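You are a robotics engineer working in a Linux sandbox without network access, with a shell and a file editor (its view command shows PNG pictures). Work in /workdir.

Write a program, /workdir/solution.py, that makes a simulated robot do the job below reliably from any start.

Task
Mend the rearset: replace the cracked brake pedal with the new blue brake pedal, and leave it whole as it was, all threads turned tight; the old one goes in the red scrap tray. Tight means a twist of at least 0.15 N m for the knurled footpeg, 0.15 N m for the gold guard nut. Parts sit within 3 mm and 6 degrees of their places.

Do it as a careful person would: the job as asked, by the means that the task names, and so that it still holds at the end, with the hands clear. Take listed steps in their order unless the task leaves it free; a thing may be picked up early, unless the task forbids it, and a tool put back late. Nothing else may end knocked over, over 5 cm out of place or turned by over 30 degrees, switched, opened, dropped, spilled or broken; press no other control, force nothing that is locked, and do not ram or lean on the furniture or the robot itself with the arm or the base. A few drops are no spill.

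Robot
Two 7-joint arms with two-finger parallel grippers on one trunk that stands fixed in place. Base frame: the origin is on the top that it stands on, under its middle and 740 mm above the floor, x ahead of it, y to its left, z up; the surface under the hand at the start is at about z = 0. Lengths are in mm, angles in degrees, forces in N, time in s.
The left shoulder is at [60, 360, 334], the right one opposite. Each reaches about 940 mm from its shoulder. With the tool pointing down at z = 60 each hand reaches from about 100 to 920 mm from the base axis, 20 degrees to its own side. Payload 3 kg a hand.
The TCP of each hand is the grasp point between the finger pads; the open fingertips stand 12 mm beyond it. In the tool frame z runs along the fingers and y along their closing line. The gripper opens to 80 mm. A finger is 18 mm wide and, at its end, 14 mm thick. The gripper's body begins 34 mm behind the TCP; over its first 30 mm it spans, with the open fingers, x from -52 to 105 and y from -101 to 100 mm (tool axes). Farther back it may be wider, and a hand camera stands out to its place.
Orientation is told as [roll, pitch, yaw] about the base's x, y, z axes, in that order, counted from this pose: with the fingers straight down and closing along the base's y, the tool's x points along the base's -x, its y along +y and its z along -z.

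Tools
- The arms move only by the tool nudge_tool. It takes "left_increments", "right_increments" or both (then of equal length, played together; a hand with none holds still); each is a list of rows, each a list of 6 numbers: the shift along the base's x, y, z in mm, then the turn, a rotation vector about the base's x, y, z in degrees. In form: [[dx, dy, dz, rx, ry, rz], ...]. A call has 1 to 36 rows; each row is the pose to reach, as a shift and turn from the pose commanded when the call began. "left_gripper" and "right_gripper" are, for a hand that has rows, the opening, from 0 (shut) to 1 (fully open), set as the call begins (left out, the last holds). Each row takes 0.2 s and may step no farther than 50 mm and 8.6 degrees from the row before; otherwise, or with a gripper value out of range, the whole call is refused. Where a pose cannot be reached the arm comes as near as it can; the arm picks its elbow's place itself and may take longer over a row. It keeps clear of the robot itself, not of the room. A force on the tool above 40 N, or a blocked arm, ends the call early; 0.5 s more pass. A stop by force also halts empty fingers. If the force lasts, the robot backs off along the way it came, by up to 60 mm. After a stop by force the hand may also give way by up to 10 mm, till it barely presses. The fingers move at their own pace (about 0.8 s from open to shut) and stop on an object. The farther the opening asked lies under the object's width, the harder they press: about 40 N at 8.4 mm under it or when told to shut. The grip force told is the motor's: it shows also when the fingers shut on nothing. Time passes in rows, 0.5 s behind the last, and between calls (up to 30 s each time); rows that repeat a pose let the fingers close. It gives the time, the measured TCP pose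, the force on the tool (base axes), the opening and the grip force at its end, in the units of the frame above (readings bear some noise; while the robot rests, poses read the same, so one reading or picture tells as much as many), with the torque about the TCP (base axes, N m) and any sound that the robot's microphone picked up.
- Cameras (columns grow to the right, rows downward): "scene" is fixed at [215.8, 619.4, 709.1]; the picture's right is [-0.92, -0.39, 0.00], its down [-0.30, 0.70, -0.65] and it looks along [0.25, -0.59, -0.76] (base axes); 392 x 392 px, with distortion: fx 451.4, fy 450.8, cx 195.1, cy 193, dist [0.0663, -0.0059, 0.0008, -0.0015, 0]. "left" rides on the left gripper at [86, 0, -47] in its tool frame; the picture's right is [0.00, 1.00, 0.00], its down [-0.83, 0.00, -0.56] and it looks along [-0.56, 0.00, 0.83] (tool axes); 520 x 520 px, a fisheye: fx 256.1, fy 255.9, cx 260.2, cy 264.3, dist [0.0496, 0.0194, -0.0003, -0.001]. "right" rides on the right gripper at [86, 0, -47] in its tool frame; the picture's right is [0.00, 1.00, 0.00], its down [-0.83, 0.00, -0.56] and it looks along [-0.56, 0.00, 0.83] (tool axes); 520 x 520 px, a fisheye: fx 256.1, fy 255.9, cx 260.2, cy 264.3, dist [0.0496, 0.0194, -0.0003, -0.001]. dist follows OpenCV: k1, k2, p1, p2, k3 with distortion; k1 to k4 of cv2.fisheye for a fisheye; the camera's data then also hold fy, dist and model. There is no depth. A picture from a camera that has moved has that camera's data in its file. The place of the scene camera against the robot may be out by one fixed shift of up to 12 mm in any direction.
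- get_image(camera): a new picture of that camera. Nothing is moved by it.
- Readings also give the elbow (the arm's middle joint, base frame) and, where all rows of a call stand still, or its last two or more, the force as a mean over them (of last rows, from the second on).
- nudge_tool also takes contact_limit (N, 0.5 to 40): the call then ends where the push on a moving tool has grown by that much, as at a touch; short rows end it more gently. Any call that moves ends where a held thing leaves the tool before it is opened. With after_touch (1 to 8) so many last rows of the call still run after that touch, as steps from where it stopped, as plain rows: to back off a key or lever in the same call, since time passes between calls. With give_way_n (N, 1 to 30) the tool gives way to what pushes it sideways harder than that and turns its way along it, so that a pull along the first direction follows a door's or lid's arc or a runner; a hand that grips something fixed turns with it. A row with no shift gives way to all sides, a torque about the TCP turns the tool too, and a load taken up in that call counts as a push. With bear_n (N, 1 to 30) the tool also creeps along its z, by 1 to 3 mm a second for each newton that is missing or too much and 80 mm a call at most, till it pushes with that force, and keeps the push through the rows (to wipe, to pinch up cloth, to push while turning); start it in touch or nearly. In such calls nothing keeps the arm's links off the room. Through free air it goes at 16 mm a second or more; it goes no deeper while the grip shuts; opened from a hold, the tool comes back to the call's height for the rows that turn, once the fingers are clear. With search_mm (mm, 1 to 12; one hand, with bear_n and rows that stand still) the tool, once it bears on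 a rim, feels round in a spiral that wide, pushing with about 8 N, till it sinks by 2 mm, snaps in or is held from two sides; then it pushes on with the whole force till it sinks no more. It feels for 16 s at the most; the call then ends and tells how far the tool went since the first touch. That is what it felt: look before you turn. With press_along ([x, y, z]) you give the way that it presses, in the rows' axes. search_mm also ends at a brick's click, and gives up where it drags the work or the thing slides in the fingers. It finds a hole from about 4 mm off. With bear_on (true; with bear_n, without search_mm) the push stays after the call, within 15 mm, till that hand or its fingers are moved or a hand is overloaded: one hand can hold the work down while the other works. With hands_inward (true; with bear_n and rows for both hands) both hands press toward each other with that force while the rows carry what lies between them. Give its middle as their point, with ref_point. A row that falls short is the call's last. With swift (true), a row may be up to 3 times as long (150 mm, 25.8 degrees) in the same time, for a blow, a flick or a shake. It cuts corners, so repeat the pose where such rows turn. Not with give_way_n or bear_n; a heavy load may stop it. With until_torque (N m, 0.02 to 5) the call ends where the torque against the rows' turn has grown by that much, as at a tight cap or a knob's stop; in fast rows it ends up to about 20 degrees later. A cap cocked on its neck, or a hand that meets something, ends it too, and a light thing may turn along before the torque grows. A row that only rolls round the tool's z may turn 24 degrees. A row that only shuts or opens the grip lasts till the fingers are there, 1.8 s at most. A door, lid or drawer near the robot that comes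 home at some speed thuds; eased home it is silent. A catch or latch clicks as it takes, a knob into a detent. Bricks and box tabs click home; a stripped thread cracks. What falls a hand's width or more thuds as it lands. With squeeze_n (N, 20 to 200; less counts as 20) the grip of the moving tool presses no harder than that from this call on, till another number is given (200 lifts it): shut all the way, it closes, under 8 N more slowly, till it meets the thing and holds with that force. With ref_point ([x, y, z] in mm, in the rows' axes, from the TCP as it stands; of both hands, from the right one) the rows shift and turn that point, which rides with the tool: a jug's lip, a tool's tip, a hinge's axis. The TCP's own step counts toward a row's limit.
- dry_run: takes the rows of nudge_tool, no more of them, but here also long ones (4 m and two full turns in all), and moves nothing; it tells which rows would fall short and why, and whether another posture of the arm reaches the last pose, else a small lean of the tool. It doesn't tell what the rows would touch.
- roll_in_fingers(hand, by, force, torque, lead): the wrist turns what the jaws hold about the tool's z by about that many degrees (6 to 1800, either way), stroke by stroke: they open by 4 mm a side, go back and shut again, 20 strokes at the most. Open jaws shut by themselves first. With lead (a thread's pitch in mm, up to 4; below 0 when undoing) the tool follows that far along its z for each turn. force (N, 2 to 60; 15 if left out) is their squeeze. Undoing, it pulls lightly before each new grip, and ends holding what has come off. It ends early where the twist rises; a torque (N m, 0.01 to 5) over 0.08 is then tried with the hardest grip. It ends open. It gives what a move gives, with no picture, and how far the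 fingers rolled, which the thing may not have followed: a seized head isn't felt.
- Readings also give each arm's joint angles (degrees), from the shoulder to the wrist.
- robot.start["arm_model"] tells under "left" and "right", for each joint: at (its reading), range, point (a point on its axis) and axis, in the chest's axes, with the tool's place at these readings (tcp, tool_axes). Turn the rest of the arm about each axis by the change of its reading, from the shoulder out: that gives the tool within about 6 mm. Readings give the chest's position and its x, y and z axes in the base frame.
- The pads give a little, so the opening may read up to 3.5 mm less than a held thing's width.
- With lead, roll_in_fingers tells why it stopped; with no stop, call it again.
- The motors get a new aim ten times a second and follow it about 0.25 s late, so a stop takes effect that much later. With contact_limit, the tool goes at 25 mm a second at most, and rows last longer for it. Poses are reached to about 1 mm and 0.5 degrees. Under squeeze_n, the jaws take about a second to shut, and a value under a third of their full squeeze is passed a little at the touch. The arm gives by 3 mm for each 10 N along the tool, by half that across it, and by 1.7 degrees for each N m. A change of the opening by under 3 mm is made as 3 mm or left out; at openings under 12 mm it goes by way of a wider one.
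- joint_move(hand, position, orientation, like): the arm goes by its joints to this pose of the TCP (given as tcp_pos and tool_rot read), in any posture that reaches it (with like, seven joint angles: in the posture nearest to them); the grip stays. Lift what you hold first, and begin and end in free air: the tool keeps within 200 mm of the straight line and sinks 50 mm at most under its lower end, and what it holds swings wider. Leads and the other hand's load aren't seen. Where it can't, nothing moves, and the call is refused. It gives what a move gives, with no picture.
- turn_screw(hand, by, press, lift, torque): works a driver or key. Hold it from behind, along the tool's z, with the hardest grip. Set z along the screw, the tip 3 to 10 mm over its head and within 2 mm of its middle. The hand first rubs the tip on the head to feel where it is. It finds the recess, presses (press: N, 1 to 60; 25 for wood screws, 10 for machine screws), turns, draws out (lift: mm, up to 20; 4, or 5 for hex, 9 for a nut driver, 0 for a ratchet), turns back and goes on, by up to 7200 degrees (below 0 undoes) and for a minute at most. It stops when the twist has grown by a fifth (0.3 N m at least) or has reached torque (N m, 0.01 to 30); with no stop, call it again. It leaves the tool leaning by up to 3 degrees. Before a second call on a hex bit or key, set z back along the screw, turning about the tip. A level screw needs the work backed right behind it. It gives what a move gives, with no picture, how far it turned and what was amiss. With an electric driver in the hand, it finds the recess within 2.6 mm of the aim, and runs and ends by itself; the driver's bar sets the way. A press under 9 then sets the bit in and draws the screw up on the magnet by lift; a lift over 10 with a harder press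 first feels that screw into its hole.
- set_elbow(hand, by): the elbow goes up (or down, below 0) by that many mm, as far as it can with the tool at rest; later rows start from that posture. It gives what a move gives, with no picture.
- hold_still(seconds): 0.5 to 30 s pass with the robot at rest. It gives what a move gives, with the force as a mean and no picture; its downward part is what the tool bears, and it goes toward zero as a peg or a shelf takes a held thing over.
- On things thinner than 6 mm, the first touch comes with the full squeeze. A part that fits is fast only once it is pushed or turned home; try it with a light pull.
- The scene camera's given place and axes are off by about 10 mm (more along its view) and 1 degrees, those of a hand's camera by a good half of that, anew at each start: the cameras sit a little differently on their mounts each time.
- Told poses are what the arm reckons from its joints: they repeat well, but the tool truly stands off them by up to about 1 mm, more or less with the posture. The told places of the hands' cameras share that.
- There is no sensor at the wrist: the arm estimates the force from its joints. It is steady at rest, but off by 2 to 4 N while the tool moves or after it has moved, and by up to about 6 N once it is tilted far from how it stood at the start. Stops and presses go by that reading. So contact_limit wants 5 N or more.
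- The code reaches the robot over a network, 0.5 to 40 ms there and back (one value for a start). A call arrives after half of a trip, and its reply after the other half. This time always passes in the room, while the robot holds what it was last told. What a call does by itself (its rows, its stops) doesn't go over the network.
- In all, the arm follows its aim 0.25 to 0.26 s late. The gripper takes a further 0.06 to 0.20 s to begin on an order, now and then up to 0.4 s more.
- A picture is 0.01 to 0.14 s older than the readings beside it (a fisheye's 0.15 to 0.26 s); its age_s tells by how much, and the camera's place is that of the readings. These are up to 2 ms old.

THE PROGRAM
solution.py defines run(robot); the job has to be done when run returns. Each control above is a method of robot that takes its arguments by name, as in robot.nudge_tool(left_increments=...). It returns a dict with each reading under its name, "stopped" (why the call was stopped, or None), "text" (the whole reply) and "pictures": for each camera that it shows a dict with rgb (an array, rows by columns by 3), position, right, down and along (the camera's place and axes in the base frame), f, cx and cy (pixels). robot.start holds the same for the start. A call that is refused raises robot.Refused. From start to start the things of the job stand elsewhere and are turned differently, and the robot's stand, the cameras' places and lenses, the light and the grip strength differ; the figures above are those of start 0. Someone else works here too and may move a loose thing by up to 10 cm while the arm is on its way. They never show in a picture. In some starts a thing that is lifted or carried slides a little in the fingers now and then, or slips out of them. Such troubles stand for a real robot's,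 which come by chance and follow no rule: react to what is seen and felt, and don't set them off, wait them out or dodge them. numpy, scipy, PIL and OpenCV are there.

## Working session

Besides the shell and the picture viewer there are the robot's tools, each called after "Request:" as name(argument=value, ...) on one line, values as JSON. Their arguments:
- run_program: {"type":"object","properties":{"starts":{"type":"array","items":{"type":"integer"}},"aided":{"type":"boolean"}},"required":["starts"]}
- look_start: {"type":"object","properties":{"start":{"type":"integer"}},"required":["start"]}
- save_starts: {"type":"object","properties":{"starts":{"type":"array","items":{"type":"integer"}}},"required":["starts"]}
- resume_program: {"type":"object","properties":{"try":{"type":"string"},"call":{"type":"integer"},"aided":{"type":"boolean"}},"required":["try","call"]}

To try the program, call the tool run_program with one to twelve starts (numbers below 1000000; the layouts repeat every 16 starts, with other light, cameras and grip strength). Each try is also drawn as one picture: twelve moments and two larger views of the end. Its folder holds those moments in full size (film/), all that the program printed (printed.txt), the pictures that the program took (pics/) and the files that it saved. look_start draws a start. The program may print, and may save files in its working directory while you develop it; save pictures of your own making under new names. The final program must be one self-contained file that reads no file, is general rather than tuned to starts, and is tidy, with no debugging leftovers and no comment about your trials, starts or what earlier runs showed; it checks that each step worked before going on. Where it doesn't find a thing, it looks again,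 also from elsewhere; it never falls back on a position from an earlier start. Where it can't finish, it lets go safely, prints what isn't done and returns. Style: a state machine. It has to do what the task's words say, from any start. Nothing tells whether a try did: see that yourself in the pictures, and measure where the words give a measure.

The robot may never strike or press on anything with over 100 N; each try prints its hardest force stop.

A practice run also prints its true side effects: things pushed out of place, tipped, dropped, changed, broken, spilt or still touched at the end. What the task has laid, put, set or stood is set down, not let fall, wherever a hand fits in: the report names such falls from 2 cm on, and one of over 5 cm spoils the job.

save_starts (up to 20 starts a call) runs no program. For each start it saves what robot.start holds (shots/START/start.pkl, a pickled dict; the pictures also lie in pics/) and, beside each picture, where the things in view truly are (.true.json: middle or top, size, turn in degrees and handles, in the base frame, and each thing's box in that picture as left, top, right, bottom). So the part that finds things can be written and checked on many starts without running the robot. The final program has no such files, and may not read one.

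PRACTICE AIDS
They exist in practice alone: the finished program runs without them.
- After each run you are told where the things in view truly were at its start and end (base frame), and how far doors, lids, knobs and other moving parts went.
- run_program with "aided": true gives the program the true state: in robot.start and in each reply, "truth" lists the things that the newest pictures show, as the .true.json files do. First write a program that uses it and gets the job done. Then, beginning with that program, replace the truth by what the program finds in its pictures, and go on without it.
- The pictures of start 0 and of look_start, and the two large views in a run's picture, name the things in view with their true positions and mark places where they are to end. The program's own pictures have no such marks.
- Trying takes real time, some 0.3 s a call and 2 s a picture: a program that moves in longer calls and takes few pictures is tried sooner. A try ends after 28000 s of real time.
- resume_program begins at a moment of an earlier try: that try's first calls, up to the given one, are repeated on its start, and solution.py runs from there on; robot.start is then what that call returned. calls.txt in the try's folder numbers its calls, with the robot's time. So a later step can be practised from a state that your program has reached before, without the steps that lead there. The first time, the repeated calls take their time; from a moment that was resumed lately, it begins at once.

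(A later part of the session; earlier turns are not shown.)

```bash
cd /workdir; cat src/f_job.py
```

```text
# ---------------------------------------------------------------------------- the job

class State(enum.Enum):
    SURVEY = enum.auto()
    PLAN = enum.auto()
    SIGHT = enum.auto()
    SEARCH = enum.auto()
    GRASP = enum.auto()
    UNSCREW = enum.auto()
    LIFT = enum.auto()
    CARRY = enum.auto()
    LAY = enum.auto()
    MOUNT = enum.auto()
    TIGHTEN = enum.auto()
    RELEASE = enum.auto()
    INSPECT = enum.auto()
    RECOVER = enum.auto()
    GIVE_UP = enum.auto()
    DONE = enum.auto()


class Job:
    """The state machine. Each state is a method of the same name that returns the next state."""
    TROUBLES = 3
    TORQUE = 0.3

    def __init__(self, robot):
        self.arms = [Arm(robot, "right"), Arm(robot, "left")]
        self.footpeg = Footpeg("footpeg", Pose.at(z=47))
        self.nuts = [Nut(f"guard nut {i + 1}", Pose.at(x, y, 59)) for i, (x, y) in enumerate(STUDS)]
        self.guard = Guard("heel guard", Pose.at(-64, 3, 54))
        self.old, self.new = Pedal("cracked pedal", "rust"), Pedal("blue pedal", "blue")
        kept = [self.footpeg, *self.nuts, self.guard]
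        self.parts = kept + [self.old, self.new]
        self.errands = ([(part, "table") for part in kept] + [(self.old, "tray"), (self.new, "jig")]
                        + [(part, "jig") for part in reversed(kept)])
        self.jig = self.tray = self.bench = None
        self.arm = self.part = self.grip = self.goal = self.bound_for = None
        self.troubles = 0

    def run(self):
        state = State.SURVEY
        while state is not State.DONE:
            try:
                state = getattr(self, state.name.lower())()
            except (Trouble, self.arms[0].robot.Refused) as trouble:
                print(f"{state.name.lower()}: {trouble}")
                self.troubles += 1
                state = State.RECOVER if self.troubles <= self.TROUBLES else State.GIVE_UP

    # ------------------------------------------------------------------------ getting about

    def bodies(self, without=None):
        return ([(ROBOT_BODY, Pose.at()), (JIG_BODY, self.jig), (TRAY, self.tray)]
                + [(part.body, part.pose) for part in self.parts if part is not without and part.place != "hand"])

    def take_arm(self, arm):
        for other in self.arms:
            if other is not arm:
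                other.rest()
        self.arm = arm

    def hand_points(self):
        """The underside of the working hand and of its load, in the hand frame."""
        points = [PALM_POINTS, finger_points(self.arm.opening)]
        if self.part and self.part.place == "hand":
            points += [self.grip.inverse()(prism.corners()[::3]) for prism in self.part.body]
        return np.vstack(points)

    def travel(self, pose):
        """Up to the least height that clears all on the way, across, and down to pose."""
        self.bench.set(self.bodies())
        arm, points = self.arm, self.hand_points()
        start, end = arm.here, arm.aim(pose)
        hub = arm.aim(arm.within_reach(Pose.at(*self.jig([0, 20, 0]), yaw=start[5])))
        ways = [[end], [np.r_[start[:3], end[3:]], end], [np.r_[end[:3], start[3:]], end],
                [hub, np.r_[hub[:3], end[3:]], end]]
        options = []
        for way in ways:
            if any(abs(aim[5] - arm.mid_yaw(aim)) > arm.TWIST + 5 for aim in way[:-1]):
                continue
            aims = np.vstack([start] + [arm.route(a, b, 15) for a, b in zip([start] + way, way)])
            floor = max(aim[2] + self.bench.rise_needed(Pose.at(*aim)(points), 0) for aim in aims)
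            options.append((max(floor + 10, start[2], end[2]) + 10 * len(way), len(options), way))
        height, _, way = min(options)
        height -= 10 * len(way)
        if height > arm.HIGH + 5:
            raise Trouble("there is no clear way")
        for aim in [arm.at_height(height)] + [np.r_[aim[:2], height, aim[3:]] for aim in way] + [end]:
            if np.linalg.norm(aim - arm.here) > 2:
                arm.go(aim)

    def look_from(self, pose):
        """A picture from pose, or from as near to it as the hand safely gets."""
        pose = self.arm.within_reach(pose)
        self.bench.set(self.bodies())
        self.travel(pose.shifted(z=max(0, self.bench.rise_needed(pose(self.hand_points()), 0) + 10)))
        return self.arm.look()

    def overviews(self):
        """Pictures of the whole table from high up, taken one by one as they are asked for."""
        arm = self.arm
        for x, y, z, yaw in ((300, 0, 330, 0), (310, -260, 310, -45), (330, 50, 310, -180)):
            aim = arm.aim(arm.within_reach(Pose.at(x, y * arm.side, z, yaw=yaw * arm.side)))
            arm.go(arm.at_height(max(z, arm.here[2])))
            arm.go(np.r_[aim[:2], arm.here[2], aim[3:]])
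            arm.go(aim)
            yield arm.look()

    # ------------------------------------------------------------------------ planning

    def seat(self, part, arm):
        return arm.jig * part.seat

    def ease(self, part, arm, hand, place):
        """The cost of holding part with the hand at this pose; infinite where that can't be."""
        cost = 0
        if part.pitch and place == "jig":
            hand = Pose.at(*hand.p, yaw=arm.mid_yaw(hand.p))
            cost = 4 * max(0, 420 - arm.polar(hand.p)[0])
        cost += arm.strain(hand)
        if cost < math.inf:
            fingers = [finger_points(part.width + 18)] if place == "table" else []
            tightness = self.bench.squeeze(hand(np.vstack([PALM_POINTS] + fingers)))
            cost += tightness if place == "table" or tightness == math.inf else 0
        return cost

    def spots(self, part):
        """Poses on bare table for part: near, but out of the way of what is still to come."""
        x, y = np.meshgrid(self.bench.XS[::4], self.bench.YS[::4])
        places = np.c_[x.ravel(), y.ravel()]
        places = places[(self.bench.room[self.bench.cells(places)] > 30) & (places[:, 0] > 110)]
        cost = np.linalg.norm(places - part.pose.p[:2], axis=1)
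        busy = [(np.zeros(3), 190), (self.jig.p, part.gap)]
        busy += [(self.tray([0, y, 0]), part.gap) for y in (-40, 40)]
        busy += [(other.pose(grip.p), max(part.gap, other.gap)) for other in self.parts
                 if other is not part and other.place == "table" for grip in [other.grips[0], *other.spare_grips[:1]]]
        for point, gap in busy:
            cost += 4 * np.maximum(0, gap - np.linalg.norm(places - point[:2], axis=1))
        footprint = np.vstack([prism.level(0)[::4] for prism in part.body])
        for place in places[np.argsort(cost)[:400]]:
            for turn in sorted(range(-165, 181, 15), key=abs):
                pose = Pose.at(*place, yaw=part.pose.yaw + turn)
                if self.bench.room[self.bench.cells(pose(footprint))].min() > 22:
                    yield pose

    def goals(self, part, place, arm, grip):
        if place == "table":
            return self.spots(part)
        if place == "tray":
            return [self.tray * Pose.at(x, 0, TRAY_FLOOR, yaw=yaw) * Pose.at(-38.5, 4)
                    for x in (0, -15, 15) for yaw in (90, -90)]
        seat = self.seat(part, arm)
        return [Pose.at(*seat.p, yaw=arm.mid_yaw(seat.p) + 90 - grip.yaw) if part.pitch else seat]

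    def holds(self, part, pose, place, grips):
        """The arms and grips that can take part from pose, the handiest first."""
        options = []
        for arm in self.arms:
            for grip in grips:
                hand = pose * grip
                cost = self.ease(part, arm, hand, place)
                if cost < math.inf:
                    change = 0.1 * abs(wrap(hand.yaw - arm.here[5])) if arm is self.arm else 60
                    options.append((cost + change, len(options), arm, grip))
        return [(arm, grip) for _, _, arm, grip in sorted(options)]

    def goal_for(self, part, place, arm, grip):
        """Where this arm and grip can bring part straight away; None if nowhere."""
        limit = 100 if place == "table" else math.inf
        return next((goal for goal in self.goals(part, place, arm, grip)
                     if self.ease(part, arm, goal * grip, place) < limit), None)

    def stopover_for(self, part, place, arm, grip):
        """A pose on the table from which another arm or grip can bring part to place."""
        for spot in self.spots(part):
            if self.ease(part, arm, spot * grip, "table") < 100:
                for other, next_grip in self.holds(part, spot, "table", part.grips):
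                    if (self.ease(part, other, spot * next_grip, "table") < 100
                            and self.goal_for(part, place, other, next_grip)):
                        return spot
        return None

    # ------------------------------------------------------------------------ finding

    def find(self, shape, view, centre, radius, yaws=range(0, 360, 6), z=0.0, cell=2.5):
        """The pose of shape in view, or None."""
        pose, score = match(view, shape, centre, radius, yaws, z, cell=cell)
        if score < 0.3:
            return None
        pose, agreement = fit([view], shape, pose, LEVEL if len(yaws) > 1 else LEVEL[:2])
        return pose if agreement > 0.3 else None

    def find_anywhere(self, name, shape, views):
        for view in views:
            pose = self.find(shape, view, (290, 0), 420, cell=3.5)
            if pose:
                return pose
        raise Trouble(f"the {name} is not to be seen")

    # ------------------------------------------------------------------------ states

    def survey(self):
        """Calibrates each hand's camera on the jig, finds the things and maps the table."""
        for arm in self.arms:
            arm.go(arm.at_height(arm.HIGH))
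        views = []
        for arm in self.arms:
            self.take_arm(arm)
            arm.mount = Pose.at()
            own = list(self.overviews())
            found = [match(view, [PLATE] + FITTED_NUTS, (260, 0), 260, range(0, 360, 5), cell=4) for view in own]
            arm.mount, self.jig, _ = calibrate(own, arm.mount, max(found, key=lambda result: result[1])[0])
            for part in self.parts:
                part.pose = self.jig * part.seat
            self.tray = self.find_anywhere("tray", TRAY, own + views)
            self.new.pose, self.new.place = self.find_anywhere("blue pedal", self.new.shape, own + views), "table"
            self.bench = Bench(own + views, self.bodies())
            for twist, ahead, z in ((-135, 20, 160), (-45, 45, 160), (45, 0, 160), (135, 30, 160))[::arm.side]:
                centre = self.jig([-15, 22, z])
                own.append(self.look_from(Pose.at(*centre, yaw=arm.mid_yaw(centre) + twist) * Pose.at(ahead)))
            arm.mount, arm.jig, agreement = calibrate(own, arm.mount, self.jig)
            if agreement < 0.5:
                raise Trouble(f"the {arm.name} camera's pictures don't fit the jig")
            views += own
        self.jig = self.arm.jig
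        self.bench = Bench(views, self.bodies())
        return State.PLAN

    def plan(self):
        """Picks the next errand, and the arm and grip for it."""
        while self.errands and self.errands[0][0].place == self.errands[0][1]:
            self.errands.pop(0)
        if not self.errands:
            return State.INSPECT
        part, place = self.errands[0]
        self.bench.set(self.bodies(without=part))
        for finder, grips in ((self.goal_for, part.grips), (self.stopover_for, [*part.grips, *part.spare_grips])):
            for arm, grip in self.holds(part, part.pose, part.place, grips):
                if finder(part, place, arm, grip):
                    self.take_arm(arm)
                    self.part, self.grip = part, grip
                    return State.GRASP if part.place == "jig" else State.SIGHT
        raise Trouble(f"no hand can bring the {part.name} to the {place}")

    def sight(self):
        """Looks at the part from close by, just before it is taken."""
        part = self.part
        top = max(prism.z1 for prism in part.body)
        view = self.look_from((part.pose * self.grip * Pose.at(45)).shifted(z=top + 55 - self.grip.p[2]))
        yaws = [part.pose.yaw] if part.pitch else range(0, 360, 6)
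        pose = self.find(part.shape, view, part.pose.p, 35, yaws, part.pose.p[2], cell=1.5 if part.pitch else 2.5)
        if not pose:
            return State.SEARCH
        change, part.pose = part.pose.inverse() * pose, pose
        return State.PLAN if np.linalg.norm(change.p) > 8 or abs(change.yaw) > 8 else State.GRASP

    def search(self):
        part = self.part
        part.pose = self.find_anywhere(part.name, part.shape, self.overviews())
        return State.PLAN

    def grasp(self):
        arm, part = self.arm, self.part
        if part.place == "jig":
            part.pose = self.seat(part, arm)
            if part.pitch:
                self.grip = Pose.at(*self.grip.p, yaw=arm.mid_yaw(part.pose.p) - 90 - part.pose.yaw)
        hand = part.pose * self.grip
        arm.jaws(part.width + 18)
        self.travel(hand.shifted(z=40))
        for height in (8, 0):
            if arm.feel(arm.aim(hand.shifted(z=height)), 4, limit=9):
                raise Trouble(f"the fingers met something above the {part.name}")
        true_grip = part.pose.inverse() * arm.pose
        arm.jaws(0)
        if abs(arm.opening - part.width) > 3:
            raise Trouble(f"the jaws shut to {arm.opening} mm on the {part.name}")
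        self.grip = part.settled(self.grip, true_grip)
        return State.UNSCREW if part.pitch and part.place == "jig" else State.LIFT

    def unscrew(self):
        arm, part = self.arm, self.part
        for _ in range(6):
            stop, _ = arm.roll(-1800, part.pitch, force=35)
            if "come off" in stop:
                arm.jaws(0)
                return State.LIFT
            if stop:
                break
        raise Trouble(f"the {part.name} doesn't come off: {stop}")

    def lift(self):
        arm, part = self.arm, self.part
        clear = (75 if part.place == "jig" else 15) + self.grip.p[2]
        part.place = "hand"
        if arm.feel(arm.at_height(max(clear, arm.here[2] + 10)), 4, limit=15):
            raise Trouble(f"the {part.name} is stuck")
        self.check_hold()
        return State.CARRY

    def check_hold(self):
        if abs(self.arm.opening - self.part.width) > 4:
            raise Trouble(f"the {self.part.name} has left the fingers")

    def carry(self):
        arm, part, place = self.arm, self.part, self.errands[0][1]
        self.bench.set(self.bodies())
        self.goal = self.goal_for(part, place, arm, self.grip) if part.proper(self.grip) else None
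        self.bound_for = place if self.goal else "table"
        self.goal = self.goal or self.stopover_for(part, place, arm, self.grip)
        if not self.goal:
            raise Trouble(f"there is no place for the {part.name}")
        above = part.entry + 16 - self.goal.p[2] if self.bound_for == "jig" else 14
        self.travel((self.goal * self.grip).shifted(z=above))
        self.check_hold()
        return State.MOUNT if self.bound_for == "jig" else State.LAY

    def lay(self):
        """Sets the part down by touch."""
        hand = self.goal * self.grip
        if not self.arm.feel(self.arm.aim(hand.shifted(z=-10)), 1.2):
            raise Trouble(f"the {self.part.name} touches nothing")
        self.check_hold()
        if self.arm.here[2] > hand.p[2] + 6:
            raise Trouble(f"something lies under the {self.part.name}")
        return State.RELEASE

    def mount(self):
        """Lowers the part over its studs; where it lands on them it tries again a little aside."""
        arm, part = self.arm, self.part
        for x, y in PROBES:
            hand = self.goal.shifted(x, y) * self.grip
            entry = hand.shifted(z=part.entry - self.goal.p[2])
            for height in (12, 9, 6.5, 4.5, 3):
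                arm.play([arm.aim(entry.shifted(z=height))])
            touched = arm.feel(arm.aim(entry.shifted(z=-part.sink - 4)), 1.0)
            self.check_hold()
            if touched and arm.here[2] < entry.p[2] - part.sink + 2:
                return State.TIGHTEN if part.pitch else State.RELEASE
            arm.go(arm.aim(entry.shifted(z=15)))
        raise Trouble(f"the {part.name} doesn't go over its stud")

    def tighten(self):
        arm, part = self.arm, self.part
        part.place, total = "jig", 0
        for _ in range(6):
            stop, angle = arm.roll(1800, part.pitch, force=15, torque=self.TORQUE)
            total += angle
            if stop:
                break
        if "torque asked" not in stop or total < (part.turns - 1.5) * 360:
            raise Trouble(f"the {part.name} is not tight after {total / 360:.1f} turns: {stop}")
        return State.RELEASE

    def release(self):
        arm, part = self.arm, self.part
        part.place = self.bound_for
        part.pose = self.seat(part, arm) if part.place == "jig" else self.goal
        arm.jaws(part.width + 18)
        arm.go(arm.at_height(arm.here[2] + 45), step=15)
        return State.PLAN

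    def inspect(self):
        centre = self.jig([0, 10, 190])
        self.look_from(Pose.at(*centre, yaw=self.arm.mid_yaw(centre)) * Pose.at(20))
        for arm in self.arms:
            arm.rest()
        return State.DONE

    def recover(self):
        return State.GIVE_UP

    def give_up(self):
        print("Not done:", ", ".join(f"{part.name} to the {place}" for part, place in self.errands))
        return State.DONE


PROBES = [(0, 0)] + [(radius * math.cos(angle), radius * math.sin(angle)) for radius, count in ((0.7, 6), (1.4, 10))
                     for angle in np.linspace(0, 2 * math.pi, count, endpoint=False)]


def run(robot):
    Job(robot).run()
```

```bash
cd /workdir; cat dev/spy.py dev/offline.py dev/build.sh dev/lg.sh; cat /tmp/hook4.py; echo ------; cat /tmp/hook3.py
```

```text
# ---- development wrapper
import pickle as _pk, time as _tm, traceback as _tb
np.set_printoptions(suppress=True, linewidth=220)
def _P(p): return None if p is None else np.r_[p.p, p.angles].round(2).tolist()
class Spy:
    def __init__(s, robot):
        s.robot, s.start, s.Refused = robot, robot.start, robot.Refused
        s.f = open("log.txt", "w", buffering=1); s.n = 0; s.job = None; s.state = ""; s.t = 0; s.meta = []; s.truth = None
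    def log(s, *a): print(*a, file=s.f)
    def true(s):
        j = s.job
        if not (s.truth and j.part): return
        key = {"footpeg": "footpeg", "heel guard": "heel", "cracked pedal": "cracked", "blue pedal": "blue"}.get(j.part.name, "nut")
        for t in s.truth:
            if key in t["name"] and "centre" in t:
                s.log("      T", key, t["centre"], t["yaw"], "tilt", t["tilt"], t["foot_top_z"], "inhand", j.arm.pose.inverse()(t["centre"]).round(1), round(wrap(t["yaw"] - j.arm.here[5]), 1))
    def __getattr__(s, name):
        def call(**kw):
            try: r = getattr(s.robot, name)(**kw)
            except s.Refused as e:
                s.log("REFUSED", name, e); raise
            s.n += 1; s.t = r.get("time_s", s.t); s.truth = r.get("truth") or s.truth
            if name == "get_image":
                j = s.job; arm = next(a for a in j.arms if a.name == kw["camera"]) if kw["camera"] != "scene" else j.arm
                s.truth = r.get("truth")
                s.meta.append(dict(n=s.n, cam=kw["camera"], state=s.state, part=j.part and j.part.name, here=arm.here, open=arm.opening, mount=_P(arm.mount), jig=_P(arm.jig), grip=_P(j.grip), truth=s.truth,
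                                   poses={p.name: (_P(p.pose), p.place) for p in j.parts}, pic={k: v for k, v in r["pictures"][kw["camera"]].items() if k != "rgb"}))
                _pk.dump(s.meta, open("meta.pkl", "wb"))
                s.log("  %d PIC %s" % (s.n, kw["camera"]))
                return r
            if name == "dry_run":
                s.log("  %d dry" % s.n, r["text"][:200]); return r
            h = kw.get("hand") or next((k.split("_")[0] for k in kw if k.endswith("_increments")), None)
            if h:
                rows = kw.get(h + "_increments"); opt = {k.replace(h + "_", ""): (round(v, 2) if isinstance(v, float) else v) for k, v in kw.items() if not k.endswith("_increments") and k != "hand"}
                skip = ("stopped", "text", "time_s", "truth", "pictures", "chest", "left_", "right_", "arm_model")
                ex = {k[:40]: str(v)[:90] for k, v in r.items() if not k.startswith(skip) and "joints allow" not in k}
                s.log("  %d %.0f %s %s" % (s.n, s.t, h[0].upper(), name[:4]), "%dx%s" % (len(rows), np.round(rows[-1], 1).tolist()) if rows else "", opt or "", "->", r[h + "_tcp_pos"], r[h + "_tool_rot"],
                      "F", r[h + "_force"], "op", r[h + "_opening"], "j", np.round(r[h + "_joint angles"]).astype(int).tolist(), (r["stopped"] or "")[:150], ex or "")
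            return r
        return call
def run(robot):
    spy = Spy(robot); job = spy.job = Job(spy); t0 = _tm.time()
    def wrapped(name, method):
        def state():
            spy.state = name; c0 = _tm.process_time()
            spy.log(name.upper(), job.part.name if job.part else "", "t=%.0f" % spy.t)
            try: nxt = method()
            except Trouble as e:
                spy.log("TROUBLE", e); spy.true(); raise
            if name == "survey":
                for a in job.arms: spy.log("   cal", a.name, _P(a.mount), _P(a.jig))
            if name in ("plan", "sight", "grasp", "carry", "search") and job.part:
                spy.log("   =", job.arm.name, job.part.name, job.part.place, "pose", _P(job.part.pose), "grip", _P(job.grip), "goal", _P(job.goal), job.bound_for, "cpu %.1f" % (_tm.process_time() - c0))
            if name != 'plan': spy.true()
            DEV(job, spy, name, nxt)
            return nxt
        return state
    for st in State:
        if st is not State.DONE: setattr(job, st.name.lower(), wrapped(st.name.lower(), getattr(job, st.name.lower())))
    try: SETUP(job, spy); job.run()
    except StopIteration: pass
    except Exception:
        spy.log(_tb.format_exc()); print(_tb.format_exc()[-600:])
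    print("sim %.0f real %.0f calls %d" % (spy.t, _tm.time() - t0, spy.n))
def DEV(job, spy, name, nxt): pass
def SETUP(job, spy): pass
exec(open('/workdir/dev/lib.py').read())
class Fake:
    class Refused(Exception): pass
    def __init__(s):
        s.h={'left':np.array([300.,0,330,0,0,0]),'right':np.array([430.,-620,430,0,0,-35])}; s.op={'left':80,'right':80}; s.start=s.reply(); s.paths=[]; s.t=0
    def reply(s,stop=None):
        r={'stopped':stop}
        for n,h in s.h.items():
            side=1 if n=='left' else -1; az=math.degrees(math.atan2(h[1]-360*side,h[0]-60))
            r[n+'_tcp_pos']=h[:3].tolist(); r[n+'_tool_rot']=[h[3],h[4],wrap(h[5])]; r[n+'_joint angles']=[0]*6+[(h[5]-az)*side]; r[n+'_opening']=s.op[n]; r[n+'_force']=[0,0,0]
        return r
    def hold_still(s,**k): return s.reply()
    def dry_run(s,**k): return {'text':'every row is in reach'}
    def nudge_tool(s,**k):
        n='left' if 'left_increments' in k else 'right'; o=Pose.at(*s.h[n]); prev=np.zeros(6)
        assert len(k[n+'_increments'])<=36
        for row in k[n+'_increments']:
            row=np.array(row); assert np.linalg.norm(row[:3]-prev[:3])<=50 and np.linalg.norm(row[3:]-prev[3:])<=8.6; prev=row
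            p=o.moved(row); s.h[n]=np.r_[p.p,p.angles[:2],s.h[n][5]+wrap(p.yaw-s.h[n][5])]; s.t+=.2
            if s.job.part and s.job.part.place=='hand': s.paths.append(s.h[n].copy())
        s.t+=.5
        if n+'_gripper' in k: s.op[n]=k[n+'_gripper']*80 or s.job.part.width
        return s.reply()
def setup(run):
    f=Fake(); job=f.job=Job(f); c=cal(run); M=[m for m in metas(run) if m['state']=='survey']
    views=[mview(run,m,c[m['cam']][0]) for m in M]
    for a in job.arms: a.mount,a.jig=c[a.name]
    job.jig=c['left'][1]; job.arm=job.arms[1]; job.arms[0].resting=True
    for p in job.parts: p.pose=UP(M[-1]['poses'][p.name][0]); p.place=M[-1]['poses'][p.name][1]
    job.tray=job.find_anywhere('tray',TRAY,views[7:]); job.bench=Bench(views,job.bodies())
    return f,job
def picture(job,f,extra):
    job.bench.set(job.bodies()); h=job.bench.heights[0]
    im=cv2.applyColorMap(np.uint8(np.clip(np.sqrt(h/280)*255,0,255)),cv2.COLORMAP_VIRIDIS)[...,::-1]
    im=cv2.resize(im,None,fx=2.5,fy=2.5,interpolation=cv2.INTER_NEAREST).copy()
    px=lambda p:np.int32(np.round((np.asarray(p)[...,:2]-[-100,-850])/2+1))
    for body,pose,col in extra:
        for pr in body: cv2.polylines(im,[px(pose(pr.level(0)))],True,col,1)
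    for p in f.paths: cv2.circle(im,tuple(px(p).tolist()),1,(255,255,255),-1)
    return im[170:680,40:340].transpose(1,0,2)[::-1,::-1]
if __name__=='__main__':
    ims=[]
    for run in sys.argv[1:]:
        f,job=setup(run); extra=[(job.new.body,job.new.pose,(0,200,255))]; out=[]; t0=time.time()
        job.sight=lambda: State.GRASP
        job.unscrew=lambda: State.LIFT
        job.inspect=lambda: State.DONE
        def down():
            a=job.arm; a.go(a.aim(job.goal*job.grip)); hs=[p[2] for p in f.paths[n0[0]:]]
            out.append('%s:%s>%s r%.0f/%.0f tw%.0f/%.0f z%.0f'%(a.name[0].upper(),job.part.name[:2]+job.part.name[-1],job.bound_for[:2],r0[0],a.polar(a.here)[0],r0[1],a.twist(a.pose),max(hs)))
            if job.bound_for!='jig': extra.append((job.part.body,job.goal,(255,60,60)))
            return State.RELEASE
        n0=[0]; r0=[0,0]; lift=job.lift
        def lift2():
            n0[0]=len(f.paths); r0[:]=job.arm.polar(job.arm.here)[0],job.arm.twist(job.arm.pose); return lift()
        job.lift=lift2; job.lay=job.mount=down
        state=State.PLAN
        try:
            while state is not State.DONE: state=getattr(job,state.name.lower())()
        except Trouble as e: out.append('TROUBLE %s'%e)
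        print(run[4:],'%.0fs %.0f'%(time.time()-t0,f.t),' | '.join(out)); ims.append(picture(job,f,extra))
    sheet(ims,3)
#!/bin/bash
# usage: build.sh [final | hookfile]
cd /workdir
if [ "$1" = final ]; then cat src/[a-z]_*.py > solution.py
else cat src/[a-z]_*.py dev/spy.py $1 > solution.py; fi
python3 -m pyflakes solution.py 2>/dev/null; python3 -c "import ast;ast.parse(open('solution.py').read())" && wc -l solution.py
#!/bin/bash
# compact view of a log on stdin
sed -E -e 's/stopped in row ([0-9]+) \((left|right) hand\): /S\1 /; s/the force on the tool changed by as much as was asked.*/touch/; s/\[|\]|,|\x27//g; s/ nudg//; s/squeeze_n: 200 //; s/contact_limit/cl/; s/-0\.0 /0 /g; s/\.0\b//g; s/ +/ /g' | cut -c1-${1:-230}
def SETUP(job, spy):
    arm = job.arm = job.arms[1]; part = job.part = job.nuts[0]
    c = arm.here.copy(); c[2] = 72.5; mid = arm.mid_yaw(c)
    def spin(yaw, z=None):
        a = arm.here.copy(); b = np.r_[c[:2], a[2] if z is None else z, 0, 0, yaw]
        arm.play([np.r_[a[:5], y] for y in np.linspace(a[5], yaw, int(abs(yaw - a[5]) / 22) + 2)[1:]] )
        arm.play([b, b])
    arm.jaws(32); total = 0
    for i in range(14):
        spin(mid - 110, 72.5 + total / 360)
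        r = arm.read(spy.roll_in_fingers(hand="left", by=-220, lead=-1, force=35)); total += abs(r["fingers rolled"])
        if r["stopped"]: break
    spy.true(); print("undo", total, r["stopped"])
    arm.feel(arm.at_height(70), 1.2); spy.true(); arm.jaws(32); spin(mid, 65.3 + 13); arm.jaws(0); spy.true()
    arm.feel(arm.at_height(98), 4, 15); spy.true()
    arm.read(spy.set_elbow(hand="left", by=100)); arm.read(spy.set_elbow(hand="left", by=-40)); arm.read(spy.set_elbow(hand="left", by=100))
    for dx, dy in ((2.5, 0), (0, -3.5), (-1.5, 1.5)):
        arm.go(np.r_[c[0] + dx, c[1] + dy, 95, 0, 0, mid])
        arm.feel(arm.at_height(74), 1.0)
        r = arm.read(spy.nudge_tool(left_increments=[[0] * 6] * 5, bear_n=8, search_mm=5)); spy.log(r["text"][:500]); spy.true()
        if dx >= 0: arm.feel(arm.at_height(95), 4, 15)
    total = 0
    for i in range(14):
        if i: spin(mid + 110, 78.3 - total / 360)
        r = arm.read(spy.roll_in_fingers(hand="left", by=220 if i else 110, lead=1, force=15, torque=0.3)); total += abs(r["fingers rolled"])
        if r["stopped"]: break
    spy.true(); print("do", total, r["stopped"])
    def breakaway():
        spin(mid); arm.jaws(0); t0 = arm.read(spy.hold_still(seconds=1))["left_torque"][2]; ts = []
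        for k in range(14):
            r = arm.read(spy.nudge_tool(left_increments=[[0, 0, 0, 0, 0, 0.35]] * 2)); ts.append("%.1f:%.2f" % (arm.here[5] - mid, r["left_torque"][2] - t0))
        print(" ".join(ts)); arm.jaws(32)
    breakaway()
    for tq in (0.5, 0.8, 1.3):
        spin(mid + 110); r = arm.read(spy.roll_in_fingers(hand="left", by=220, lead=1, force=15, torque=tq)); print(tq, r["fingers rolled"], r["stopped"], r.get("sound"))
        breakaway()
    raise StopIteration
------
def SETUP(job, spy):
    seed = int(abs(spy.start["left_tcp_pos"][0] * 100 + spy.start["right_tcp_pos"][1] * 10 + spy.start["pictures"]["left"]["cx"] * 1000)); rng = np.random.default_rng(seed)
    job.errands.insert(0, (job.new, "elsewhere")); job.count = {}; out = job.out = []
    def truth_of(part, near):
        key = {"footpeg": "footpeg", "heel guard": "heel", "cracked pedal": "cracked", "blue pedal": "blue"}.get(part.name, "nut")
        c = [t for t in spy.truth if key in t["name"] and "centre" in t and not (key == "nut" and t["centre"][2] > 62)]
        c = [t for t in c if not any(o is not part and o.place == "table" and o.name[:5] == part.name[:5] and np.linalg.norm(o.pose.p[:2] - t["centre"][:2]) < 12 for o in job.parts)]
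        return min(c, key=lambda t: np.linalg.norm(np.array(t["centre"]) - near)) if c else None
    ogoals = job.goals
    job.goals = lambda part, place, arm, grip: ogoals(part, "table" if place == "elsewhere" else place, arm, grip)
    def carry():
        arm, part = job.arm, job.part; spy.state = "drop"; spy.log("DROP", part.name)
        job.bench.set(job.bodies())
        goal = job.goal_for(part, "table", arm, job.grip) or part.pose
        h = rng.uniform(45, 90); hand = (goal * job.grip).shifted(z=h)
        back = (job.jig.p - hand.p)[:2]; back = back / np.linalg.norm(back) * rng.uniform(10, 60)
        job.travel(hand.shifted(z=max(0, 78 - h) if np.linalg.norm(back) > 30 else 0))
        a = arm.here.copy(); b = a + np.r_[back, 0, 0, 0, -np.sign(arm.twist(arm.pose)) * rng.uniform(5, 25)]
        arm.play(np.linspace(a, b, 5)[1:], **{arm.name + "_gripper": (part.width + 8) / 80})
        arm.read(spy.hold_still(seconds=3)); part.place = "table"; part.pose = goal
        job.look_from(Pose.at(*a[:2], 280, yaw=arm.here[5]))
        t = truth_of(part, a[:3]); n = job.count[part.name] = job.count.get(part.name, 0) + 1
        spy.log("RESULT", part.name, "h %.0f" % (a[2] - job.grip.p[2]), t and (np.round(np.array(t["centre"][:2]) - a[:2]).tolist(), t))
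        job.errands.pop(0)
        if not t: return State.PLAN
        c = np.array(t["centre"], float); off = {"heel guard": [12, 24.5, 0], "blue pedal": [37.7, -4, 0], "cracked pedal": [37.7, -4, 0]}.get(part.name, [0, 0, 0])
        part.pose = Pose.at(c[0], c[1], max(0, t["foot_top_z"][0]), yaw=t["yaw"]) * Pose.at(*off).inverse()
        flat = t["tilt"] < 3 and t["foot_top_z"][0] < 2
        if flat and n < 4:
            job.errands.insert(0, (part, "elsewhere")); return State.PLAN
        if not flat:
            for tw in (-50, 50):
                job.look_from(Pose.at(c[0], c[1], t["foot_top_z"][1] + 70, yaw=arm.mid_yaw(c) + tw) * Pose.at(30))
        if part is job.old: raise StopIteration
        return State.PLAN
    job.carry = carry
    def recover():
        if job.errands[0][1] == "elsewhere" and job.part.place != "hand":
            job.errands.pop(0); job.arm.jaws(60); job.arm.go(job.arm.at_height(200)); return State.PLAN
        raise StopIteration
    job.recover = recover; job.TROUBLES = 8
    oplan = job.plan
    def plan():
        try: return oplan()
        except Trouble:
            if job.errands[0][1] != "elsewhere": raise
            job.errands.pop(0); return State.PLAN
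    job.plan = plan
```

```bash
cd /workdir; cat dev/lib.py dev/drops.py dev/slides.py; ls runs; ls /tmp/*.py
```

```text
import pickle,time,glob,os,sys
exec(''.join(open(f).read() for f in sorted(glob.glob('/workdir/src/[a-z]_*.py'))))
np.set_printoptions(suppress=True,linewidth=200)
def load(f,m=None):
    d=pickle.load(open(f,'rb')); v=View(d['pic'],m or Pose.at()); v.d=d; v.rgb=d['pic']['rgb']; return v
def draw(view, prisms, pose, scale=3, box=None, edges=None):
    im = cv2.resize(view.rgb, None, fx=scale, fy=scale, interpolation=cv2.INTER_CUBIC); allp = []
    for pr in prisms:
        uv = view.project(pose(pr.silhouette(pose.inverse()(view.camera.p))[0])); allp.append(uv)
        for p in (uv + 0.5) * scale - 0.5: cv2.circle(im, tuple(np.round(p).astype(int).tolist()), 0 if scale<3 else 1, (255, 255, 0), -1)
    if edges is not None:
        for p in (edges + 0.5) * scale - 0.5: cv2.circle(im, tuple(np.round(p).astype(int).tolist()), 0, (0, 255, 255), -1)
    if box:
        a = np.vstack(allp); c = np.clip((a.min(0) + a.max(0)) / 2, box / 2, 520 - box / 2); x, y = ((c - box / 2) * scale).astype(int)
        im = im[y:y + int(box * scale), x:x + int(box * scale)]
    return im[::-1, ::-1]
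def sheet(ims, cols, f="/tmp/m.png"):
    h = max(i.shape[0] for i in ims); w = max(i.shape[1] for i in ims)
    out = np.zeros((h * ((len(ims) + cols - 1) // cols), w * cols, 3), np.uint8)
    for k, i in enumerate(ims): out[k // cols * h:k // cols * h + i.shape[0], k % cols * w:k % cols * w + i.shape[1]] = i
    cv2.imwrite(f, out[..., ::-1])
def P(p): return '(%s %s)'%(p.p.round(2),p.angles.round(2))
def UP(v): return None if v is None else Pose.at(*v)
def metas(run):
    M=pickle.load(open(f'/workdir/runs/{run}/meta.pkl','rb'))
    fs=sorted((f for f in glob.glob(f'/workdir/runs/{run}/pics/*.png') if not os.path.basename(f).startswith('000')),key=lambda f:int(os.path.basename(f).split('_')[0]))
    for m,f in zip(M,fs[-len(M):]): m['file']=f
    return M
def mview(run,m,mount=None):
    rgb=cv2.imread(m['file'])[...,::-1].copy()
    v=View(dict(m['pic'],rgb=rgb),mount or UP(m['mount'])); v.rgb=rgb; v.m=m; return v
def cal(run):
    out={}
    for l in open(f'/workdir/runs/{run}/log.txt'):
        if l.startswith('   cal'):
            n=l.split()[1]; a,b=eval(l[l.index('['):].replace('] [','],[')); out[n]=(UP(a),UP(b))
    return out
exec(open('/workdir/dev/lib.py').read())
KEY={"footpeg": "footpeg", "heel guard": "heel", "cracked pedal": "cracked", "blue pedal": "blue"}
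def drops():
    """(run, part name, truth, metas) for each test drop"""
    import re
    for d in sorted(glob.glob('/workdir/runs/014_*')):
        run=os.path.basename(d); M={m['n']:m for m in metas(run)}; cur=None; out=[]
        for l in open(d+'/log.txt'):
            if l.startswith('DROP'): cur=[l[5:].strip(),None,[]]; out.append(cur)
            elif l.startswith('PLAN'): cur=None
            elif cur and ' PIC ' in l: cur[2].append(M[int(l.split()[0])])
            elif cur and l.startswith('RESULT'):
                t=eval(re.match(r'RESULT (.*) h (\d+) (.*)',l)[3]); cur[1]=t and t[1]
        for c in out:
            if c[1]: yield (run,*c)
import sys,re,numpy as np
for f in sys.argv[1:]:
    st=None; out=[]; cur=None
    for l in open(f+'/log.txt'):
        if re.match('[A-Z]{3}',l): st=l.split()[0]; name=' '.join(l.split()[1:-1]); t=l.split()[-1]
        m=re.match(r' +T (\w+) .* tilt (\d+) .* inhand \[(.*)\] (\S+)',l)
        if m:
            v=np.array(m[3].split(),float)
            if np.linalg.norm(v[:2])>(100 if m[1] in('blue','cracked') else 40 if m[1]=='heel' else 14) or abs(v[2])>35: continue
            if st in('GRASP','UNSCREW'): cur=(v,int(m[2]),float(m[4]))
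            if st in('LIFT','CARRY') and cur:
                d=v-cur[0]; dy=(float(m[4])-cur[2]+180)%360-180
                if np.abs(d).max()>1.4 or abs(int(m[2])-cur[1])>1 or abs(dy)>1.5: out.append('%s %s %s d%s tilt%d>%s yaw%.0f'%(t,st[:2],m[1],d.round(1),cur[1],m[2],dy))
                elif st=='CARRY': out.append('.')
    print(f.split('/')[-1],' '.join(out))
002_start0
003_start0
004_start0
005_start0
006_start0
007_start0
008_start0
009_start0
010_start0
011_start1
011_start10
011_start15
011_start4
011_start7
011_start9
012_start0
012_start1
012_start10
012_start12
012_start13
012_start14
012_start2
012_start3
012_start5
012_start6
012_start8
012_start9
013_start0
013_start1
013_start10
013_start13
013_start5
013_start9
014_start11
014_start15
014_start16
014_start17
014_start18
014_start21
014_start24
014_start26
014_start4
014_start7
015_start18
/tmp/col.py
/tmp/hook1.py
/tmp/hook2.py
/tmp/hook3.py
/tmp/hook4.py
/tmp/t.py
/tmp/t1.py
/tmp/t2.py
/tmp/t3.py
/tmp/t4.py
/tmp/t5.py
/tmp/t6.py
/tmp/t7.py
/tmp/t8.py
/tmp/t9.py
```

```bash
cd /workdir; cat /tmp/t9.py; echo -----; cat /tmp/t8.py; echo ----; cat runs/015_start18/log.txt | dev/lg.sh 260 | tail -70; cat runs/015_start18/printed.txt
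```

```text
exec(open('/workdir/dev/lib.py').read())
def shape(n): return {'footpeg':Footpeg.shape+[disc(0,0,11,0,8)],'heel guard':Guard.shape,'cracked pedal':pedal_shape('rust'),'blue pedal':pedal_shape('blue')}.get(n,Nut.shape)
rows=[]
for run in sorted(os.listdir('runs')):
    if not run.startswith('013'): continue
    for m in metas(run):
        if m['state'] in('lift','carry','mount','recover') and m['open']>5:
            v=mview(run,m); hand=Pose.at(*m['here']); v.camera=hand.inverse()*v.camera; g=UP(m['grip']); n=m['part']
            s='%-14s %-9s %-6s'%(n,run[4:],m['state'])
            for free in ([(2,),(1,2,4)] if 'nut' in n or 'peg' in n else [(0,2,4),(0,1,2,4,5)]):
                p,q=fit([v],shape(n),g.inverse(),free); d=p*g
                s+='  %s %s %.2f'%(d.p.round(2),d.angles[1:].round(2),q)
            rows.append(s)
print('\n'.join(r for r in sorted(rows) if 'lift' not in r or 'pedal' in r or 'heel' in r))
-----
exec(open('/workdir/dev/lib.py').read())
ims=[]
def shape(n): return {'footpeg':Footpeg.shape+Footpeg.body,'heel guard':Guard.shape,'cracked pedal':pedal_shape('rust'),'blue pedal':pedal_shape('blue')}.get(n,Nut.shape)
for run,sel in (('013_start13',lambda m:m['state']=='carry' and m['poses']['cracked pedal'][1]=='tray' and m['part']!='guard nut 1'),('013_start5',lambda m:m['part']=='blue pedal' and m['state'] in('lift','carry'))):
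    for m in metas(run):
        if sel(m):
            v=mview(run,m); pose=Pose.at(*m['here'])*UP(m['grip']).inverse()
            ims.append(draw(v,shape(m['part']),pose,1.5)[90:690,140:640])
sheet(ims,3)
----
left_force: -0.8 -1.2 0.1
left_mean force: 1.01 -0.86 7.08
left_torque: -0.02 -0.19 0.13
left_opening: 21.1
left_gripper_force: 41
left_joint angles: 9.8 13.7 38.5 152.5 -27.2 18.2 -25.6
left_elbow: 187 286 625.8
right_tcp_pos: 430.5 -619.5 430.3
right_tool_rot: -0.1 0.1 -35
right_force: 0 -1.1 -1.4
right_mean force: -0.19 -1.2 -1.27
right_torque: 0.22 -0.18 0.1
 T nut 302 26 72 -13 tilt 0 65 80 inhand 0.3 -0.8 -6.8 86
 T nut 313 -23 66 -85 tilt 0 59 74 inhand 46.9 17.7 -13.2 14
 52 628 L roll {by: 110 lead: 1 force: 15 torque: 0.3} -> 303.1 25.7 78.4 0.6 0.3 150.9 F -0.8 1.1 -0.1 op 34.6 j -10 21 55 150 -47 24 -122 {fingers rolled: 110 strokes: 2}
 53 631 L 11x0 0 0 0 0 -139.9 -> 302.7 25.9 78.1 0.4 0.3 11.6 F -0.8 -0.5 1.7 op 34.6 j 34 11 18 153 -11 17 73 
 54 632 L 2x-0.4 0 -0.1 -0.3 -0.4 -0.6 -> 302.7 26 78.1 0 -0.1 10.4 F -0.7 0.2 0.6 op 34.6 j 34 11 17 153 -12 17 73 
 55 641 L roll {by: 220 lead: 1 force: 15 torque: 0.3} -> 302.4 26 77.6 -0.1 0.1 150.5 F -0.3 0.7 0.9 op 34.6 j -6 19 52 151 -43 23 -125 {fingers rolled: 220 strokes: 2}
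 56 644 L 11x0 0 0 0 0 -139.5 -> 302.7 25.8 77.7 -0.4 0.2 11.1 F -1 0.8 1 op 34.6 j 38 11 14 153 -8 16 71 
 57 645 L 2x-0.4 0.1 -0.3 0.4 -0.1 -0.1 -> 301.9 26.3 77.7 0 -0.1 10.9 F -0.9 0.8 0.3 op 34.6 j 38 11 14 153 -9 16 72 
 58 654 L roll {by: 220 lead: 1 force: 15 torque: 0.3} -> 303 25.9 76.9 -0.4 -0.1 150.8 F -0.3 0.8 0.6 op 34.2 j -4 19 51 150 -42 23 -125 {fingers rolled: 220 strokes: 2}
 59 657 L 11x0 0 0 0 0 -139.8 -> 302.5 25.4 77.1 -0.3 -0.2 11.1 F 0.7 0.2 1.4 op 34.2 j 40 11 12 153 -8 16 71 
 60 658 L 2x-0.2 0.5 -0.3 0.3 0.3 -0.1 -> 303 25.9 76.7 0 0.2 10.8 F 0.5 0.6 1.8 op 34.2 j 40 11 13 153 -8 16 70 
 61 666 L roll {by: 220 lead: 1 force: 15 torque: 0.3} -> 301.9 26.2 75.8 -0.2 0 150.8 F 0.5 0 0.9 op 33 j -4 19 50 151 -41 22 -126 {fingers rolled: 220 strokes: 2}
 62 669 L 11x0 0 0 0 0 -139.8 -> 302.3 26.3 76 -0.1 0 11.3 F -0.6 0.8 0.4 op 33 j 41 11 12 153 -8 16 71 
 63 670 L 2x0 -0.4 0.2 0.1 0 -0.3 -> 301.7 25.5 75.9 -0.1 0 10.8 F -0.2 0.8 0.5 op 33 j 41 11 12 153 -8 16 70 
 64 679 L roll {by: 220 lead: 1 force: 15 torque: 0.3} -> 303.3 25.6 76.2 -0.1 0 150.6 F -1.2 0.5 0.8 op 32 j -3 18 49 151 -40 22 -126 {fingers rolled: 220 strokes: 2}
 65 682 L 11x0 0 0 0 0 -139.6 -> 303.7 25.3 75.9 -0.1 -0.1 11.3 F 0 0.4 0.1 op 32 j 42 11 11 153 -8 16 71 
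 66 683 L 2x-1.4 0.6 -0.4 0.1 0.1 -0.3 -> 302.1 25.2 75.8 -0.1 -0.1 10.5 F 0.2 0.5 0.5 op 32 j 42 11 11 153 -8 16 70 
 67 692 L roll {by: 220 lead: 1 force: 15 torque: 0.3} -> 302.6 25.8 75.1 -0.1 0 150.3 F -0.9 0.1 0.9 op 32 j -3 19 49 151 -41 22 -126 {fingers rolled: 220 strokes: 2}
 68 695 L 11x0 0 0 0 0 -139.3 -> 302.8 25.3 75 0.1 0 11.6 F 0.6 0.2 0.6 op 32 j 42 11 10 153 -7 16 71 
 69 696 L 2x-0.5 0.6 -0.1 -0.1 0 -0.6 -> 301.8 26 74.7 0.1 0 10.5 F -0.5 0.7 1.6 op 32 j 42 11 11 153 -8 16 70 
 70 705 L roll {by: 220 lead: 1 force: 15 torque: 0.3} -> 303.8 26 74.3 -0.2 -0.2 150.3 F 0 -0.4 0.7 op 32 j -3 19 49 150 -41 22 -126 {fingers rolled: 220 strokes: 2}
 71 708 L 11x0 0 0 0 0 -139.3 -> 304.3 26.3 74.3 0.1 -0.1 11.7 F -0.8 0.8 0.1 op 32 j 42 11 10 153 -8 16 71 
 72 709 L 2x-2 -0.4 0 -0.1 0.1 -0.7 -> 301.9 25.7 74.4 -0.3 0.2 10.6 F -0.7 0.5 1.4 op 32 j 42 11 11 153 -7 16 69 
 73 718 L roll {by: 220 lead: 1 force: 15 torque: 0.3} -> 303 25.7 74.7 0.1 -0.3 150.4 F 0.5 -0.3 0.2 op 32 j -3 19 49 150 -41 22 -126 {fingers rolled: 220 strokes: 2}
 74 721 L 11x0 0 0 0 0 -139.4 -> 303.2 25.7 74.3 0.1 -0.2 11.2 F -0.1 1.8 0.5 op 32 j 42 11 10 153 -8 16 71 
 75 722 L 2x-0.9 0.2 -0.6 -0.1 0.2 -0.2 -> 301.7 26.6 74 -0.3 0.1 10.6 F 0.2 0.6 0.1 op 32 j 42 11 11 154 -7 16 70 
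 76 731 L roll {by: 220 lead: 1 force: 15 torque: 0.3} -> 303.1 25.7 73.8 0 -0.2 150.7 F -0.2 1.4 1.1 op 32 j -3 19 48 150 -41 22 -126 {fingers rolled: 220 strokes: 2}
 77 734 L 11x0 0 0 0 0 -139.7 -> 303.4 26.2 74 0.1 -0.2 11.4 F 0.2 0.3 0.4 op 32 j 43 11 10 153 -8 16 71 
 78 735 L 2x-1.1 -0.3 -0.9 -0.1 0.2 -0.4 -> 302 25.9 72.9 0.1 -0.2 10.6 F -0.4 0 0.4 op 32 j 43 12 10 153 -8 16 71 
 79 744 L roll {by: 220 lead: 1 force: 15 torque: 0.3} -> 303 25.9 73.1 0.1 -0.1 150.5 F -0.7 1.4 0.4 op 32 j -3 19 49 150 -42 22 -126 {fingers rolled: 220 strokes: 2}
 80 747 L 11x0 0 0 0 0 -139.5 -> 304 25.9 73.2 0.1 -0.1 11.3 F 0.7 -0.3 0.7 op 32 j 43 12 10 153 -8 16 71 
 81 748 L 2x-1.7 0 -0.7 -0.1 0.1 -0.3 -> 301.5 26.3 72.2 0.1 -0.1 10.8 F 0.3 -0.6 0.6 op 32 j 43 12 10 153 -8 16 71 
 82 767 L roll {by: 220 lead: 1 force: 15 torque: 0.3} -> 302.1 26.1 72.6 0.2 -0.2 175.7 F -0.6 0.8 0.7 op 32.3 j 2 18 44 151 -38 20 -103 {fingers rolled: 220 strokes: 3}
 83 769 L 9x0 0 0 0 0 -164.7 -> 301.9 25.9 71.8 0 -0.1 -40.5 F 0 1.8 0.6 op 32.3 j 33 12 18 153 -14 16 24 S8 the force on the tool passed its limit at 40 N (the readings are from after the stop); the commanded pose is now the mea {stops so far: 1 the hardest a
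REFUSEDe_tool row 1 steps farther than a row can; nothing moved
Traceback (most recent call last):
 File "solution.py" line 1046 in run
 try: SETUP(job spy); job.run()
 ~~~~~^^^^^^^^^^
 File "solution.py" line 1076 in SETUP
 if i: spin(mid + 110 78.3 - total / 360)
 ~~~~^^^^^^^^^^^^^^^^^^^^^^^^^^^^^^^
 File "solution.py" line 1059 in spin
 arm.play(b b)
 ~~~~~~~~^^^^^^^^
 File "solution.py" line 503 in play
 return self.read(self.robot.nudge_tool(**options))"stopped"
 ~~~~~~~~~~~~~~~~~~~~~^^^^^^^^^^^
 File "solution.py" line 1004 in call
 try: r = getattr(s.robot name)(**kw)
 ~~~~~~~~~~~~~~~~~~~~~~^^^^^^
Refused: row 1 steps farther than a row can; nothing moved

undo 2200.0 it has come off its thread and is still held
, line 1059, in spin
    arm.play([b, b])
    ~~~~~~~~^^^^^^^^
  File "solution.py", line 503, in play
    return self.read(self.robot.nudge_tool(**options))["stopped"]
                     ~~~~~~~~~~~~~~~~~~~~~^^^^^^^^^^^
  File "solution.py", line 1004, in call
    try: r = getattr(s.robot, name)(**kw)
             ~~~~~~~~~~~~~~~~~~~~~~^^^^^^
           ~~~~~~~~~~~~^^
Refused: row 1 steps farther than a row can; nothing moved

sim 769 real 554 calls 83
```

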